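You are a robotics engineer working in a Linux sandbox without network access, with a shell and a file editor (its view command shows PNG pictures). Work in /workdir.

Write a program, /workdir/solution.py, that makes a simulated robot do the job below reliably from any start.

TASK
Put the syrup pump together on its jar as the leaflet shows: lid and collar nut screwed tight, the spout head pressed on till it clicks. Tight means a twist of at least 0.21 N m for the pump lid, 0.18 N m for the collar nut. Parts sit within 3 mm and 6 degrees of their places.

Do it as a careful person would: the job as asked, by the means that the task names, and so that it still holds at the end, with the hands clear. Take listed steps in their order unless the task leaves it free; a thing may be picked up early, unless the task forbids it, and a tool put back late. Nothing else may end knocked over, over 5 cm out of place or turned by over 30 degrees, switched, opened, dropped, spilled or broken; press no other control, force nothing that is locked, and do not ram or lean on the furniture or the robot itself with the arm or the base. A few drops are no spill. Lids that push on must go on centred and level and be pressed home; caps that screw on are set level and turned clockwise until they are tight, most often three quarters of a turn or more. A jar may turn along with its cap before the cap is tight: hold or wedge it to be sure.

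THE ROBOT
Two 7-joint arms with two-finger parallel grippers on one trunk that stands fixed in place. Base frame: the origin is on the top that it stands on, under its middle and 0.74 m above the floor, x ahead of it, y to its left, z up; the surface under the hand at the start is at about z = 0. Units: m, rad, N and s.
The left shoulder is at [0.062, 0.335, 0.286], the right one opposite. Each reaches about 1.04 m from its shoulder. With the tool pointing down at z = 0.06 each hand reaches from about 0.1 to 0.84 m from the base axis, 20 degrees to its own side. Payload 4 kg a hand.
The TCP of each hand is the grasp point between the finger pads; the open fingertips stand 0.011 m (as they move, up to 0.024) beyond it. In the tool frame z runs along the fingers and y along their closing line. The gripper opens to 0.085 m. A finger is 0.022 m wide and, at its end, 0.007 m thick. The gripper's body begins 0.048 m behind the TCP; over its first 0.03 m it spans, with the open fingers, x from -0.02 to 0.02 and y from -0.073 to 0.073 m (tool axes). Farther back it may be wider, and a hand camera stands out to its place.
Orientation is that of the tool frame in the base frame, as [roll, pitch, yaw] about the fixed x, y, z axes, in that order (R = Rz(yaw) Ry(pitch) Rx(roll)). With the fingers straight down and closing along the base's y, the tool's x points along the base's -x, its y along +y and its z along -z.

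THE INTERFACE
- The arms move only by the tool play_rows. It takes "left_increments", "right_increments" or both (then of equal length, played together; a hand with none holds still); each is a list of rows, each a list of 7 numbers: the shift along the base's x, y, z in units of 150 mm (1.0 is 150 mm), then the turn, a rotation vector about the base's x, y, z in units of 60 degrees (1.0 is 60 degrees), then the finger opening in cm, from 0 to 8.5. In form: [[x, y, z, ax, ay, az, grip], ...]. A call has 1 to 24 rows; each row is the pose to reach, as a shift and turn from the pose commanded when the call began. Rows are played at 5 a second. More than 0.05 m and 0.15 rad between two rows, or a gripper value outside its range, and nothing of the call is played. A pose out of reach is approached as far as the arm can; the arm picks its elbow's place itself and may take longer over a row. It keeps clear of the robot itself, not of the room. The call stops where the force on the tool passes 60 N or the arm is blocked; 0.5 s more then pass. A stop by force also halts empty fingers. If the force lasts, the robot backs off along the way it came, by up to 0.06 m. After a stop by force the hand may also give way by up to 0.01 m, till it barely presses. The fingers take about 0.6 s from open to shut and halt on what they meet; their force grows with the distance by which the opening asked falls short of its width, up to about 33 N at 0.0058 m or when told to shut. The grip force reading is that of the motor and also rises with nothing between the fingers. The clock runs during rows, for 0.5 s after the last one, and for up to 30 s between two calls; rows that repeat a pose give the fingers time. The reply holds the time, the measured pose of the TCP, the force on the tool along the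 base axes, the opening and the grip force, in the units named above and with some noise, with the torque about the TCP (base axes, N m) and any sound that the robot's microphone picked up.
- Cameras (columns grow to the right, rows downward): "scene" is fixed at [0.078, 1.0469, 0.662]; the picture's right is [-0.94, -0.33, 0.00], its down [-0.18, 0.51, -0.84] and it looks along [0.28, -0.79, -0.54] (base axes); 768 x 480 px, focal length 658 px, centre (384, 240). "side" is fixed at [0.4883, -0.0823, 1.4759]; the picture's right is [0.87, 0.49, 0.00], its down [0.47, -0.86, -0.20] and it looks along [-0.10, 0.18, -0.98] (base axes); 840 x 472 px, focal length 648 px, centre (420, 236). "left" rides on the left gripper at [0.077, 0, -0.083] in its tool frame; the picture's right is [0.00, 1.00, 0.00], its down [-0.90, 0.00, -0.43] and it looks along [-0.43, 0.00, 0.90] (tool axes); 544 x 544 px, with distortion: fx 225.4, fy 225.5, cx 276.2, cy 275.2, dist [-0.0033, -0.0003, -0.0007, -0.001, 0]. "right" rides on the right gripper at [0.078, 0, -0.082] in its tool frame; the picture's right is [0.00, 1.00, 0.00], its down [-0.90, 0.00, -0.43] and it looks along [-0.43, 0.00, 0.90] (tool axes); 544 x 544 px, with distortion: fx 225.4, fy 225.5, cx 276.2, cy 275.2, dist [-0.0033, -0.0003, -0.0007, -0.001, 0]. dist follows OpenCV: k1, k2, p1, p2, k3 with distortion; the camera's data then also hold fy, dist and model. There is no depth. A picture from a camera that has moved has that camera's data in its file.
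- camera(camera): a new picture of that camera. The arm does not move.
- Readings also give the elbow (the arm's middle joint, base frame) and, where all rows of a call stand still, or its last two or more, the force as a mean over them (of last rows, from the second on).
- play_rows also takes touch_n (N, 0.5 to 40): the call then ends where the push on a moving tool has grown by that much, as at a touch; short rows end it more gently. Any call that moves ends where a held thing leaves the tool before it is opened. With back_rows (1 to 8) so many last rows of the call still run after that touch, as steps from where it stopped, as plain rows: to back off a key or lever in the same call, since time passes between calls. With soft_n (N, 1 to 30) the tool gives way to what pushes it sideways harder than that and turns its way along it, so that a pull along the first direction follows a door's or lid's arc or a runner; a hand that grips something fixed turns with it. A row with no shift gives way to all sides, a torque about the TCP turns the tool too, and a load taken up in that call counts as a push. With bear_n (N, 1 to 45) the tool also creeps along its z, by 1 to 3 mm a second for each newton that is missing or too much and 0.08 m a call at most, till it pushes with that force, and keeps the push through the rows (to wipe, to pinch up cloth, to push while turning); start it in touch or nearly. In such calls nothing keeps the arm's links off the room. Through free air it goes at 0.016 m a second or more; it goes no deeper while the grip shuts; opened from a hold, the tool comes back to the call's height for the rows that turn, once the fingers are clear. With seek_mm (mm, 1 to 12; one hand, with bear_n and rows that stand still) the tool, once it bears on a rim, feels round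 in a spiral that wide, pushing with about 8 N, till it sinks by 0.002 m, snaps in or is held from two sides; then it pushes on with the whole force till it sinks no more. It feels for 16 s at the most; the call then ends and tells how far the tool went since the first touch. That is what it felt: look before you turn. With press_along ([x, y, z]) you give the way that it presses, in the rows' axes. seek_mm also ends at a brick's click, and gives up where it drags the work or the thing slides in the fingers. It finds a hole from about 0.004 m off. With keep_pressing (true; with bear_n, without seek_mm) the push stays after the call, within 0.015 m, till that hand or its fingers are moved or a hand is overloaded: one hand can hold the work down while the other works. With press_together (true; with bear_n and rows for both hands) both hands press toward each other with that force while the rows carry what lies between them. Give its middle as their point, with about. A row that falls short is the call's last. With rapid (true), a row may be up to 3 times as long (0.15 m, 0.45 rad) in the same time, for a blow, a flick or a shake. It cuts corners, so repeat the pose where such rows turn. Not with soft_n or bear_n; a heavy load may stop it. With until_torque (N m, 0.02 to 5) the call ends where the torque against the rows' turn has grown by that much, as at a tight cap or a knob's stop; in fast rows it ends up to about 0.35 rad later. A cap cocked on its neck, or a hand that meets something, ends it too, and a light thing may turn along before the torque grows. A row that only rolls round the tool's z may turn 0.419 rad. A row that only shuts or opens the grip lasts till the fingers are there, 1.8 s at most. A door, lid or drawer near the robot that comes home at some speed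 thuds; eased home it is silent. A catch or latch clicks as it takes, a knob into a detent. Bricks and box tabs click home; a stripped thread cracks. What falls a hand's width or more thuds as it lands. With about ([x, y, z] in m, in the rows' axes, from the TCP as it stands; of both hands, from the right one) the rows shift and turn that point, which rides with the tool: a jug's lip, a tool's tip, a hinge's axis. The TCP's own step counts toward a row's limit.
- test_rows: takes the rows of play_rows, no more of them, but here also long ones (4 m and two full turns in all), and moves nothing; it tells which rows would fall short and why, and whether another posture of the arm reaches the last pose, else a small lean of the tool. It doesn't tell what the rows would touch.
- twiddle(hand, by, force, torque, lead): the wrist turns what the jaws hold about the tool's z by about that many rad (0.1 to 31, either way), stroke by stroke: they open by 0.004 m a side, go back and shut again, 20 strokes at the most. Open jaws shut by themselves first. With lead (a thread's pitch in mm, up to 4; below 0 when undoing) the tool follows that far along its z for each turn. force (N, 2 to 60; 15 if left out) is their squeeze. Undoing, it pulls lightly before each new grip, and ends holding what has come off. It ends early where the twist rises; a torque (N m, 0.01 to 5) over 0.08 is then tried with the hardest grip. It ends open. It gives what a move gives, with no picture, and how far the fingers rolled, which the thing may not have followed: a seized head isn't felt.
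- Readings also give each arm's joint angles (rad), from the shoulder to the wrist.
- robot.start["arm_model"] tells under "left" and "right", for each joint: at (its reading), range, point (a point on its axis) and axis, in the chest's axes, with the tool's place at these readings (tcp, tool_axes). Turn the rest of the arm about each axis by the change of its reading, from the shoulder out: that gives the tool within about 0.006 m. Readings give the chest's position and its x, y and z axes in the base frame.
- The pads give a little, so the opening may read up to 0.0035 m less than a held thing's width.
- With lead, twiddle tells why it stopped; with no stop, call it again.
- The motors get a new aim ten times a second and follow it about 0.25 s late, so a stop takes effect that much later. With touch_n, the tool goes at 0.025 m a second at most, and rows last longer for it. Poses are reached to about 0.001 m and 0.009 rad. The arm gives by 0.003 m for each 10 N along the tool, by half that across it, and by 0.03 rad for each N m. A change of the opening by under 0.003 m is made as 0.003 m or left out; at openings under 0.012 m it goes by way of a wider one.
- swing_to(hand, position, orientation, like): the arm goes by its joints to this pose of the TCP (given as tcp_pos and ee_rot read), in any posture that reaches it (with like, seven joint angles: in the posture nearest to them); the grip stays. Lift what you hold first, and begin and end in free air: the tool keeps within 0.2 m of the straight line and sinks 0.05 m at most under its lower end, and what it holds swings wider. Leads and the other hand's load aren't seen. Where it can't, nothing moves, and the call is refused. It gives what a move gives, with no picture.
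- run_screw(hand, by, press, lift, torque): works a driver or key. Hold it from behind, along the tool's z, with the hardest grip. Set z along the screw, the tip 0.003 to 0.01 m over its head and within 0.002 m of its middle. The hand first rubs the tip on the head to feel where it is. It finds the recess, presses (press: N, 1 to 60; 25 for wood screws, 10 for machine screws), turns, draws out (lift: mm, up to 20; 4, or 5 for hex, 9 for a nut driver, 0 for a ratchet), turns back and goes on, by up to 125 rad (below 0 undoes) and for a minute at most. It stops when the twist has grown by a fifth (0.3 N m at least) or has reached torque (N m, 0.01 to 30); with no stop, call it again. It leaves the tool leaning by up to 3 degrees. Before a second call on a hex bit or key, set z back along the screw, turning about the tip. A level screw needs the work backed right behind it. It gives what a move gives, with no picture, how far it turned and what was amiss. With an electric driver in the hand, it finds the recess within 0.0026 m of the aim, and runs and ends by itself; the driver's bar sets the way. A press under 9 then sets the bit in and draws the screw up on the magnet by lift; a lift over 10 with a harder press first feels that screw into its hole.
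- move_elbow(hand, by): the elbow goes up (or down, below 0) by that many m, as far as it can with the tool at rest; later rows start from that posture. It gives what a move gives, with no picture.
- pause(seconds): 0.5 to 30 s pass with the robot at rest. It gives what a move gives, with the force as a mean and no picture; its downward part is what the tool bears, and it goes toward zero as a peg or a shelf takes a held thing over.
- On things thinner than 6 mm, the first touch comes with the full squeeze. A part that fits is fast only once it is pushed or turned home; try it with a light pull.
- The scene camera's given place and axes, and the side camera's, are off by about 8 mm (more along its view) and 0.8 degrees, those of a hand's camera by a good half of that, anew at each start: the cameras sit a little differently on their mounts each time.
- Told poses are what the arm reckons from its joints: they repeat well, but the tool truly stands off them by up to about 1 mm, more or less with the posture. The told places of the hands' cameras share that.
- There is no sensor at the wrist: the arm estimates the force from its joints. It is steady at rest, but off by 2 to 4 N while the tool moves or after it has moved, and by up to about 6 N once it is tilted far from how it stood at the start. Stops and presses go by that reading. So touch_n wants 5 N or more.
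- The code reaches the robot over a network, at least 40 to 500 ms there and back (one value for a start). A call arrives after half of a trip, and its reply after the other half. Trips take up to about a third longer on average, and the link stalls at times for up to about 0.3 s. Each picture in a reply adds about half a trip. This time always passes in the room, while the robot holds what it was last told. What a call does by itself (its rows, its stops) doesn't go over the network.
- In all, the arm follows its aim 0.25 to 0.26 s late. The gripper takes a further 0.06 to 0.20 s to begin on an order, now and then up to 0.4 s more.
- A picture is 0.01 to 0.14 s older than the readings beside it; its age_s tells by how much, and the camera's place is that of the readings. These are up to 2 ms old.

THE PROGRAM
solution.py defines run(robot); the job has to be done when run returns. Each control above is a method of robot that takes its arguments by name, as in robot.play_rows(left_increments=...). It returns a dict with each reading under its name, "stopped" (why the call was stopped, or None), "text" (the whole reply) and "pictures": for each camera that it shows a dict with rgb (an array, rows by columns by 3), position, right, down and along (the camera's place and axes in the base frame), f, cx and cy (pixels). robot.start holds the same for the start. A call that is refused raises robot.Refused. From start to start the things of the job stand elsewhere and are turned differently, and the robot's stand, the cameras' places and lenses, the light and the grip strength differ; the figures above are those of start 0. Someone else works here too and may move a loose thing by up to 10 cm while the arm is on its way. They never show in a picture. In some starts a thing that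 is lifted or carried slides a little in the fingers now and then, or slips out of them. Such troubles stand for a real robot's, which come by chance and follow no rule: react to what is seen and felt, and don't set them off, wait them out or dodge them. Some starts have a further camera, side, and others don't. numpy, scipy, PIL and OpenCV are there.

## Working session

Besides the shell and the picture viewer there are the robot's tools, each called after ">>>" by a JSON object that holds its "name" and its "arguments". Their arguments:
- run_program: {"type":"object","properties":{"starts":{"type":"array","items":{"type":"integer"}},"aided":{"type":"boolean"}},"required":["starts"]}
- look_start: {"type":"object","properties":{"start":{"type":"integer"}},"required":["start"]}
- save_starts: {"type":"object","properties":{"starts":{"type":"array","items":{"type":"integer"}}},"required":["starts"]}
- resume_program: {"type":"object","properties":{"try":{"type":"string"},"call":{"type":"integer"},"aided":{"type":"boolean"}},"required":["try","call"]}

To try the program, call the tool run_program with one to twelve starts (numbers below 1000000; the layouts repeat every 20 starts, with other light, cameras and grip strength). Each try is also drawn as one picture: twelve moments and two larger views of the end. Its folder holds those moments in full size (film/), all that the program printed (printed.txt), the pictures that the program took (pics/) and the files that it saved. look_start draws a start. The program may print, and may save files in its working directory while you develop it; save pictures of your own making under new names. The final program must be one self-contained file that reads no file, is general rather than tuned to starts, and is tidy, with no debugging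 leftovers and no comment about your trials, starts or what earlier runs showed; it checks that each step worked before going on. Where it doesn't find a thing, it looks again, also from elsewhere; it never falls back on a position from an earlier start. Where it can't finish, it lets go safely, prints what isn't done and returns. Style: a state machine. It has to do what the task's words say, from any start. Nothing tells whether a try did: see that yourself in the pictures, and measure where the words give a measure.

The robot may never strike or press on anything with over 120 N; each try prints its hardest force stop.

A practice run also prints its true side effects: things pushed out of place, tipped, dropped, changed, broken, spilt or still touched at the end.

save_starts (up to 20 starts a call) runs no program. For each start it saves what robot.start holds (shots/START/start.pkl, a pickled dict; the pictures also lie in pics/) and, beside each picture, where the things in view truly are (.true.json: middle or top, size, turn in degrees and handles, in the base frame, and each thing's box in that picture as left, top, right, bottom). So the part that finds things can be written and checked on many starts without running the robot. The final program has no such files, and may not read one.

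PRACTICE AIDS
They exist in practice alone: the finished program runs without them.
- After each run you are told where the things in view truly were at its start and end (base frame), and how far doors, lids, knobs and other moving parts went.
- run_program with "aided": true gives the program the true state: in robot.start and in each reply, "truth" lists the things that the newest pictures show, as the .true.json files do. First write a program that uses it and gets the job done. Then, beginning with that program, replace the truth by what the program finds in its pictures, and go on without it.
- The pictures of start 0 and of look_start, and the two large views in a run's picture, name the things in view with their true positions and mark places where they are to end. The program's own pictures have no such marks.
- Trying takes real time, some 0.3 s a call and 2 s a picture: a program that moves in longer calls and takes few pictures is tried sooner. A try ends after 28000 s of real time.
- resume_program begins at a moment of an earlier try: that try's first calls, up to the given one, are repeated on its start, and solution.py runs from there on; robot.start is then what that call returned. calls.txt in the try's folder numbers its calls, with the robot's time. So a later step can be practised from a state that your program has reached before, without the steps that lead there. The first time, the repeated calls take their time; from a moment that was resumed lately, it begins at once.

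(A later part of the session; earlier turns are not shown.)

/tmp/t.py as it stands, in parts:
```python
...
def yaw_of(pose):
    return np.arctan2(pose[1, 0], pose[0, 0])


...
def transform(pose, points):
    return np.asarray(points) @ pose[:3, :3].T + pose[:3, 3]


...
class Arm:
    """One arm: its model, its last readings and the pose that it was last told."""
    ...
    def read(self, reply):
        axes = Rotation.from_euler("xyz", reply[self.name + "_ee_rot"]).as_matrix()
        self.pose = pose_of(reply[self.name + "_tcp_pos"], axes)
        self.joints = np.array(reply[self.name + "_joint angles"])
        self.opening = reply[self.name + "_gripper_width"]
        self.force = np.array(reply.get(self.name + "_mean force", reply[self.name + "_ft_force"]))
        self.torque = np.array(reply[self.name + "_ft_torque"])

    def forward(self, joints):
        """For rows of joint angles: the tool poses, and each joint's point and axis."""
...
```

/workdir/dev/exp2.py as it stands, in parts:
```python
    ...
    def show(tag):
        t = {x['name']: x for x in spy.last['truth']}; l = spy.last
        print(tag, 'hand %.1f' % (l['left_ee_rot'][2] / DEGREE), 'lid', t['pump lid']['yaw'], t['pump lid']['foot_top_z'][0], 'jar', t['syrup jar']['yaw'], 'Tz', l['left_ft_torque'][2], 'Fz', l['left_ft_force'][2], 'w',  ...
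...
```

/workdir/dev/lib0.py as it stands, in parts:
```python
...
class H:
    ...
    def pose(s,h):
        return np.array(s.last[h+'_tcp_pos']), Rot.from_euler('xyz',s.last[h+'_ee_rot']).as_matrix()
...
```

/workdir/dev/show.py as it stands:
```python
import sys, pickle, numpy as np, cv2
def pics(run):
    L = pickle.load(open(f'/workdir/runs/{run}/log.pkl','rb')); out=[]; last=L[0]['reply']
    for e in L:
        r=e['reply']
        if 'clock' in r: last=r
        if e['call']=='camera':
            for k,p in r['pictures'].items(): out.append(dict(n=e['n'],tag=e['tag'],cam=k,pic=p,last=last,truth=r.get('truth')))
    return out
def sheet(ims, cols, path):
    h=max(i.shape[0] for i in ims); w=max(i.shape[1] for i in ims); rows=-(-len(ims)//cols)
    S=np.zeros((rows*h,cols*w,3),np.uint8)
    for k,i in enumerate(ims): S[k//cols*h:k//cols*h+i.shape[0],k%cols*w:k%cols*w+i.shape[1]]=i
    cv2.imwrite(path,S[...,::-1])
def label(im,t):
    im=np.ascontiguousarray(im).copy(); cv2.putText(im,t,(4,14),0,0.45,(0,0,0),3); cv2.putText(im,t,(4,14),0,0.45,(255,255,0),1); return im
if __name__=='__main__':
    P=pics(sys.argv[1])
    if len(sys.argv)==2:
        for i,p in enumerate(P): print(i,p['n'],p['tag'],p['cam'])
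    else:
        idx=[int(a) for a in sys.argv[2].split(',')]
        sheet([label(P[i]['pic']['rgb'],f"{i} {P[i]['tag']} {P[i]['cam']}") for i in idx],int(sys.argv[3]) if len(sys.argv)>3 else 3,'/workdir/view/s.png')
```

View /workdir/view/s.png

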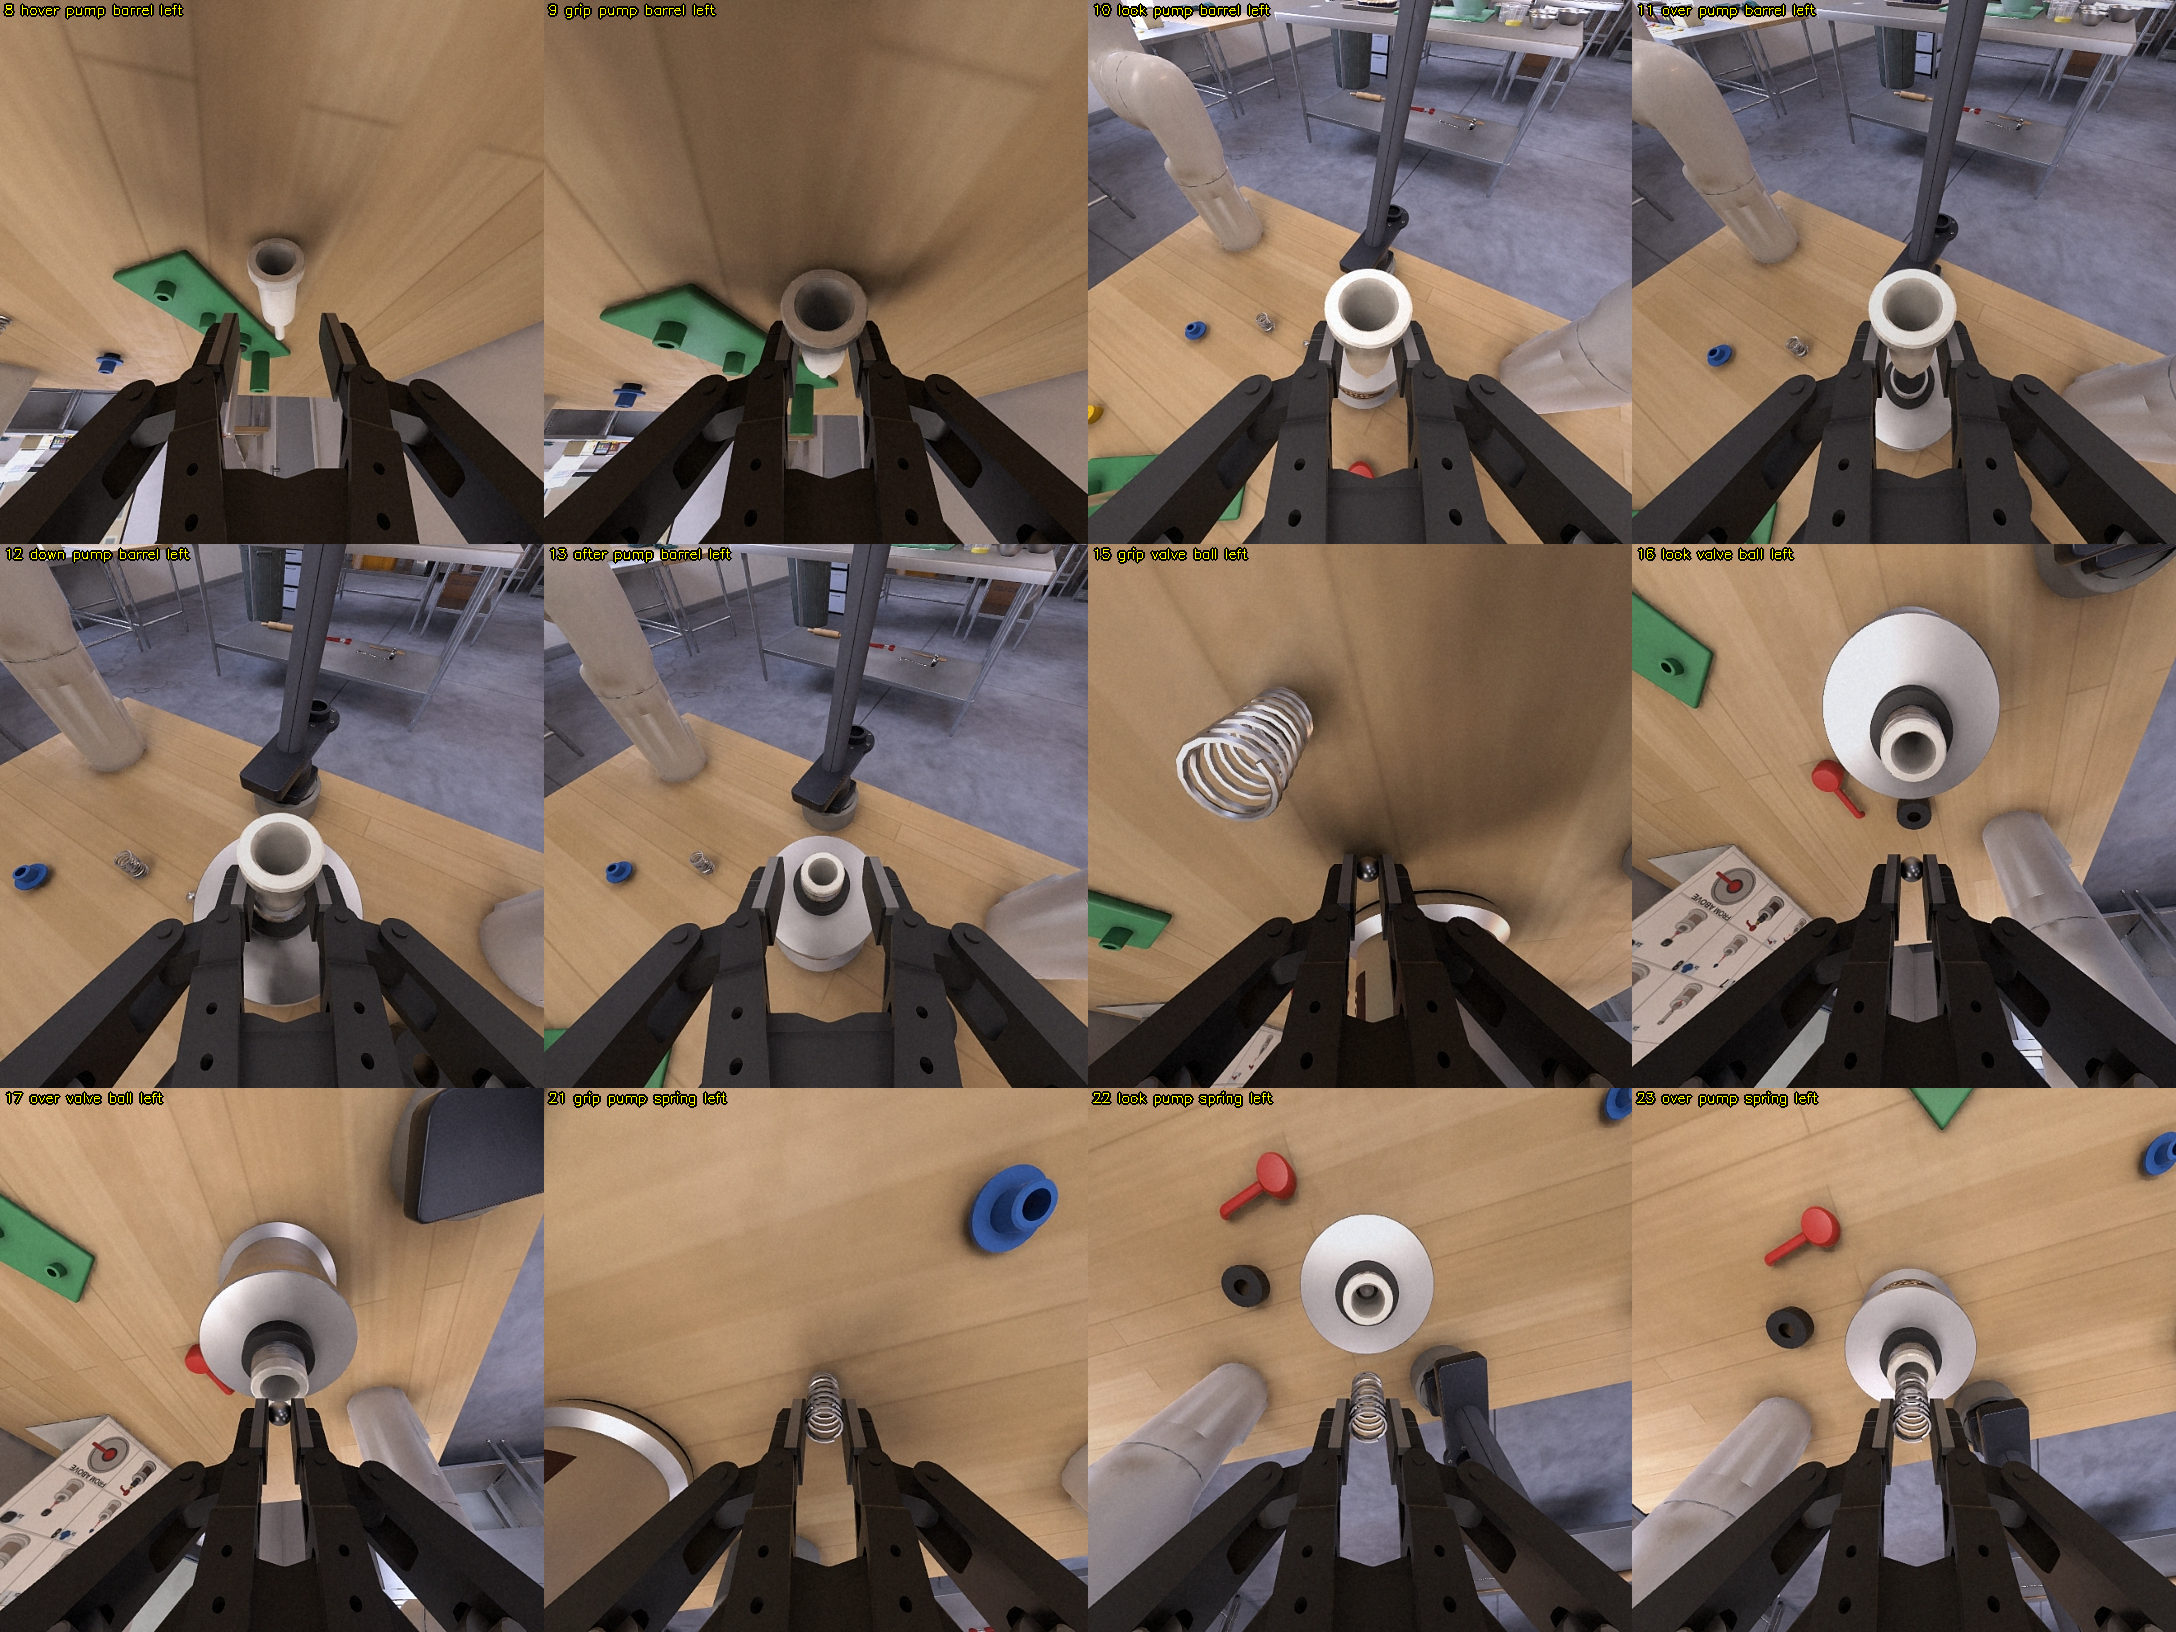

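```bash
cd /workdir && python3 dev/show.py 009_start34 26,28,29,34,35,40,41,46,47,52,53,55 4
```

```text
(no output)
```

View /workdir/view/s.png

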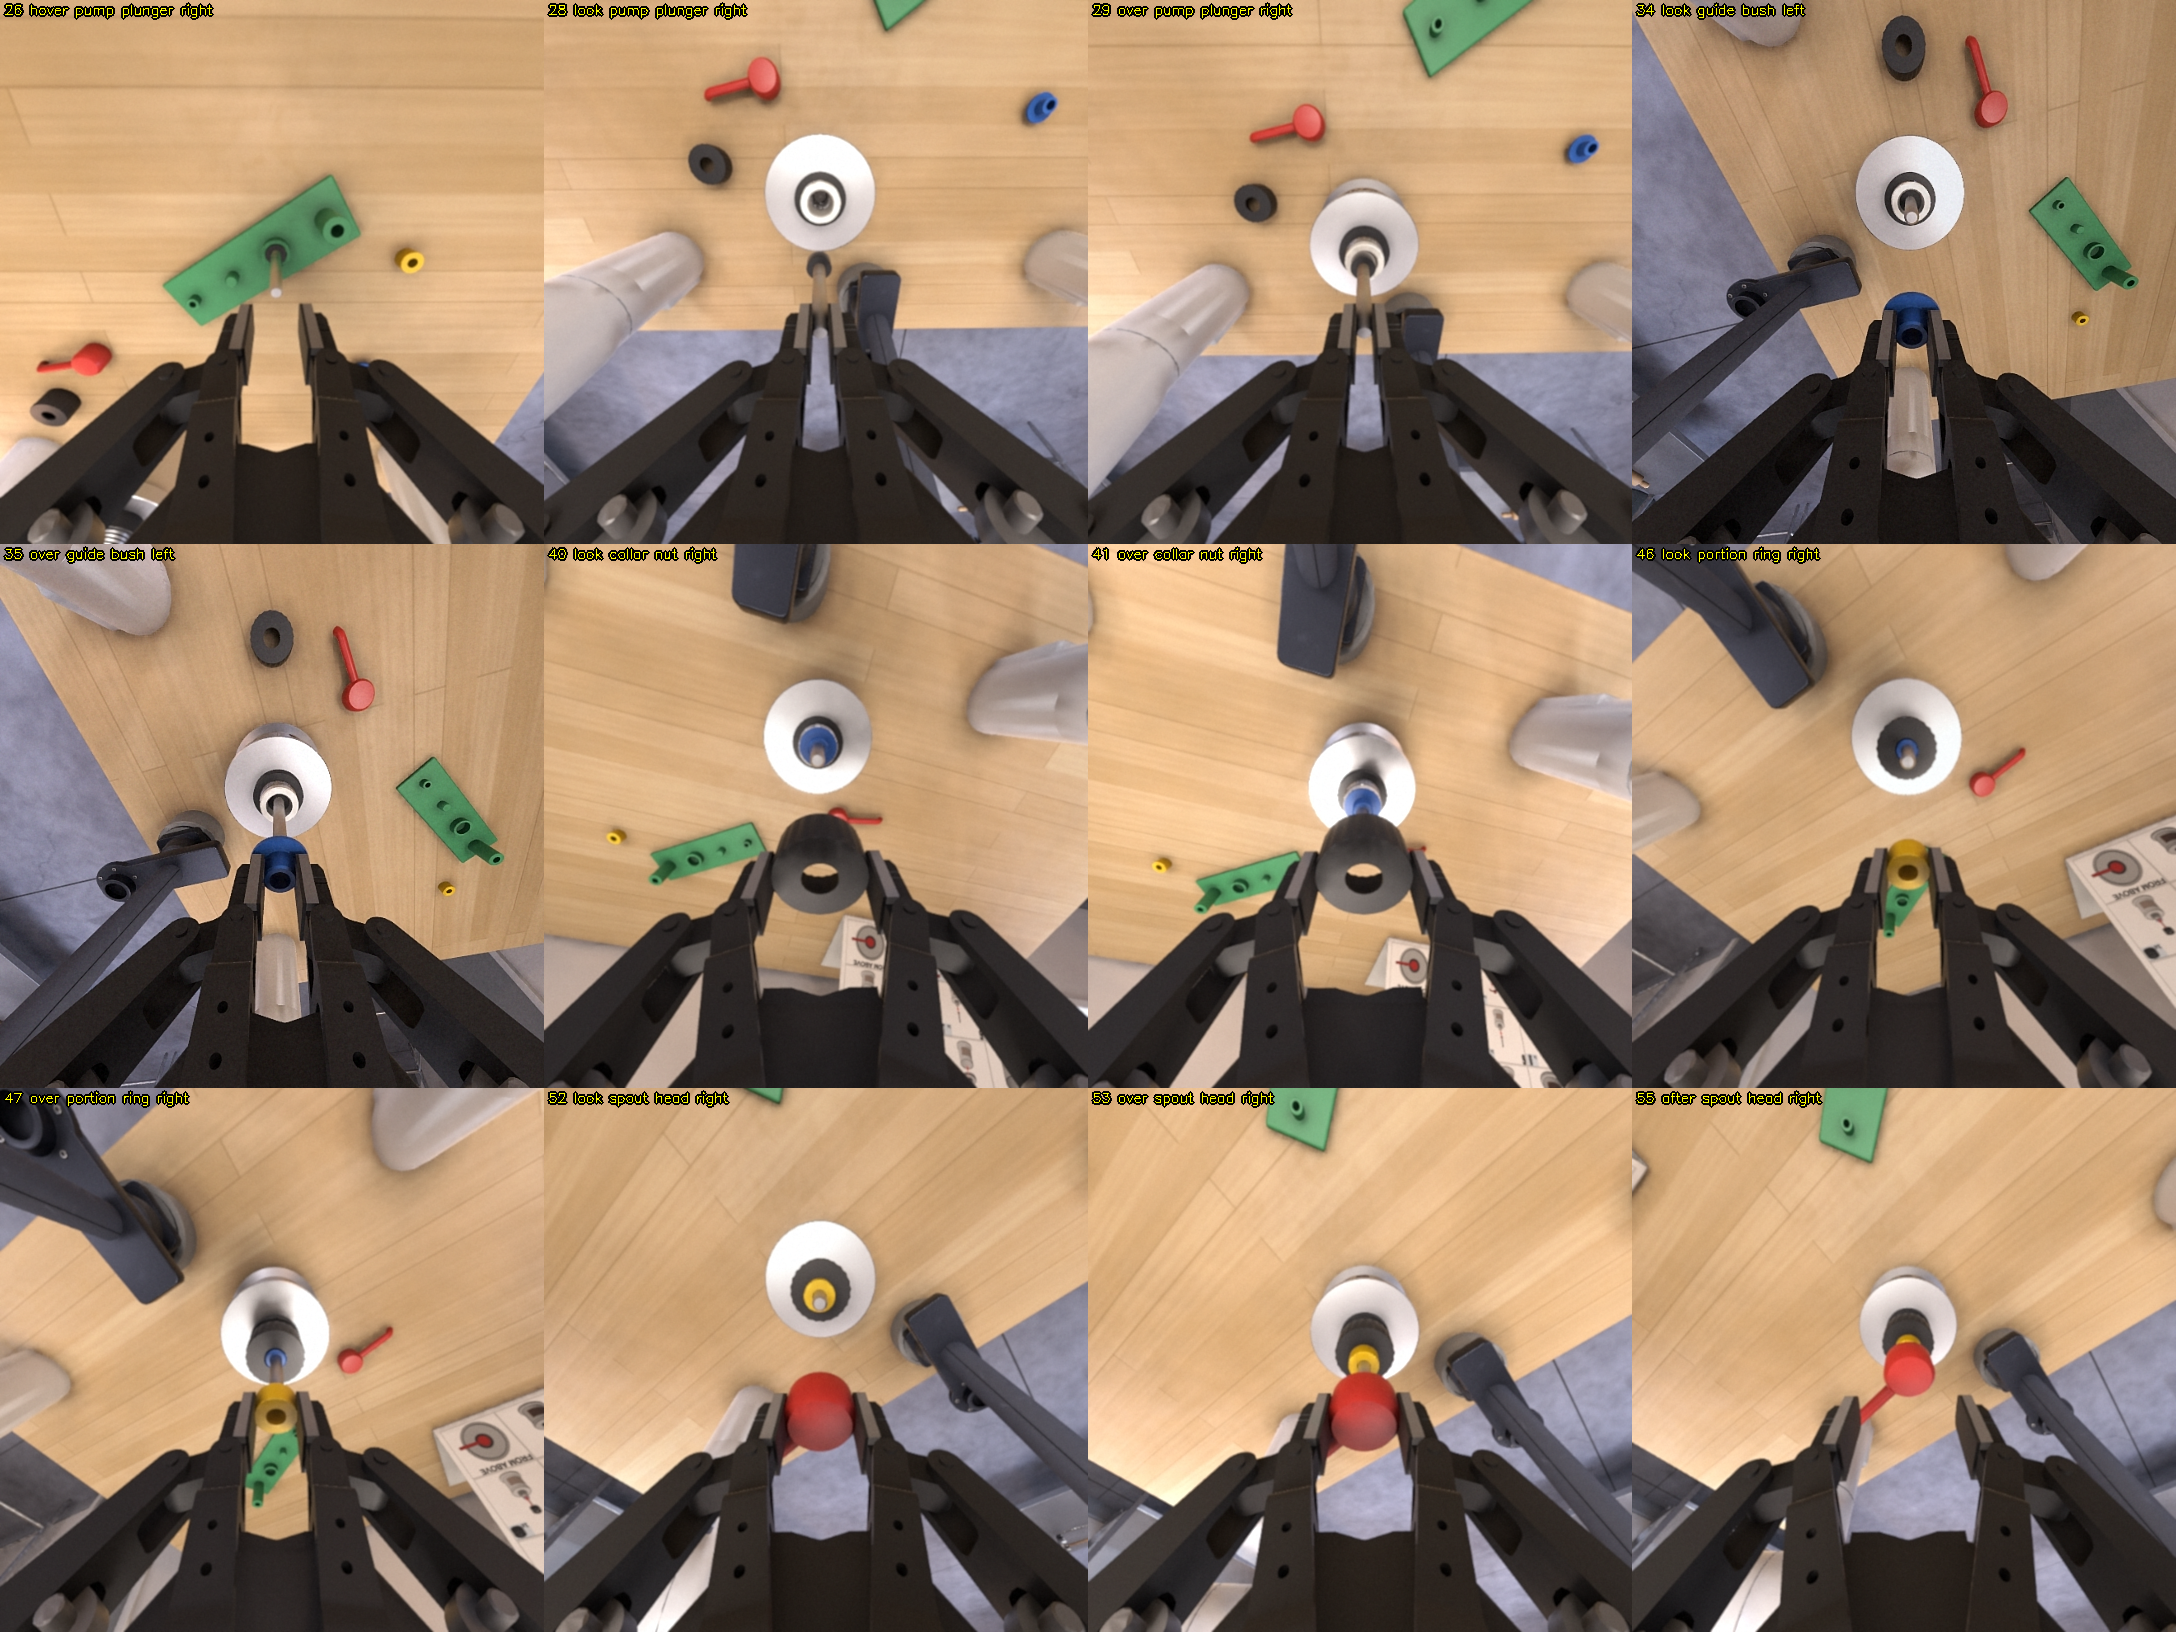

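```bash
cd /workdir
cat solution.py > /tmp/t.py && cat >> /tmp/t.py <<'EOF'
np.set_printoptions(precision=3,suppress=True,linewidth=150)
L=pickle.load(open('runs/009_start34/log.pkl','rb'))
st=L[0]['reply']; a=Arm('left',st); b=Arm('right',st)
for n in (18,20,23,41):
    r=L[n]['reply']; a.read(r); b.read(r)
    P,pts,_=a.forward(a.joints[None]); print(n,a.joints,a.pose[:3,3],yaw_of(a.pose)); print(pts[0]); print('cam',transform(a.pose,[0.085,0,-0.093]), 'other',b.pose[:3,3])
print(a.low,a.high)
import glob
for f in sorted(glob.glob('runs/*/printed.txt')):
    k=[l for l in open(f) if 'body' in l or 'other arm' in l]
    if k: print(f,len(k),k[0][:200])
EOF
python3 /tmp/t.py; grep -h "SLID\|LOST\|moved\|bad grip" runs/009*/printed.txt
```

```text
18 [ 1.81   0.202  0.77   2.299 -0.213  0.709 -1.236] [0.171 0.08  0.148] 0.3469999999999999
[[0.06  0.33  0.157]
 [0.065 0.329 0.286]
 [0.061 0.286 0.492]
 [0.046 0.242 0.697]
 [0.126 0.134 0.538]
 [0.17  0.081 0.457]
 [0.17  0.081 0.29 ]]
cam [0.25  0.109 0.242] other [ 0.277 -0.205  0.45 ]
20 [ 2.248  0.798  1.782  2.311 -0.852  1.199 -3.007] [0.171 0.081 0.148] 3.018
[[ 0.06   0.33   0.157]
 [ 0.064  0.327  0.286]
 [-0.026  0.205  0.433]
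 [-0.122  0.084  0.575]
 [ 0.071  0.081  0.496]
 [ 0.17   0.082  0.458]
 [ 0.171  0.081  0.29 ]]
cam [0.086 0.092 0.241] other [ 0.277 -0.205  0.45 ]
23 [ 2.25   0.796  1.782  2.313 -0.852  1.197 -3.005] [0.171 0.081 0.148] 3.014
[[ 0.06   0.33   0.157]
 [ 0.064  0.327  0.286]
 [-0.026  0.206  0.433]
 [-0.122  0.084  0.576]
 [ 0.071  0.082  0.496]
 [ 0.17   0.082  0.457]
 [ 0.17   0.082  0.29 ]]
cam [0.086 0.092 0.24 ] other [ 0.277 -0.205  0.45 ]
41 [ 2.25   0.796  1.782  2.313 -0.853  1.197 -3.004] [0.171 0.081 0.148] 3.014
[[ 0.06   0.33   0.157]
 [ 0.064  0.327  0.286]
 [-0.026  0.206  0.433]
 [-0.122  0.084  0.576]
 [ 0.071  0.082  0.496]
 [ 0.17   0.082  0.457]
 [ 0.17   0.081  0.29 ]]
cam [0.086 0.092 0.241] other [ 0.277 -0.205  0.45 ]
[-3.054 -2.199 -3.054  0.035 -3.054 -2.042 -3.054] [3.054 2.199 3.054 2.531 3.054 2.042 3.054]
runs/009_start20/printed.txt 9    #20 play_rows: left hand out of reach, approached as far as the arm can: row 5 (row 5: the arm would meet the other arm; short by 0.0 m and 0.349 rad)

runs/009_start34/printed.txt 8    #20 play_rows: left hand out of reach, approached as far as the arm can: row 8 (row 8: the arm would meet the robot's body; short by 0.0 m and 0.175 rad)

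   SLID [-0.5 -0.4 -1.5]
   SLID [-0.8 -1.5 -0.2]
   SLID [ 1.   1.1 -6.6]
```

```bash
cd /workdir && python3 dev/show.py 007_start12 0,2,4,1,3,5 3
```

```text
(no output)
```

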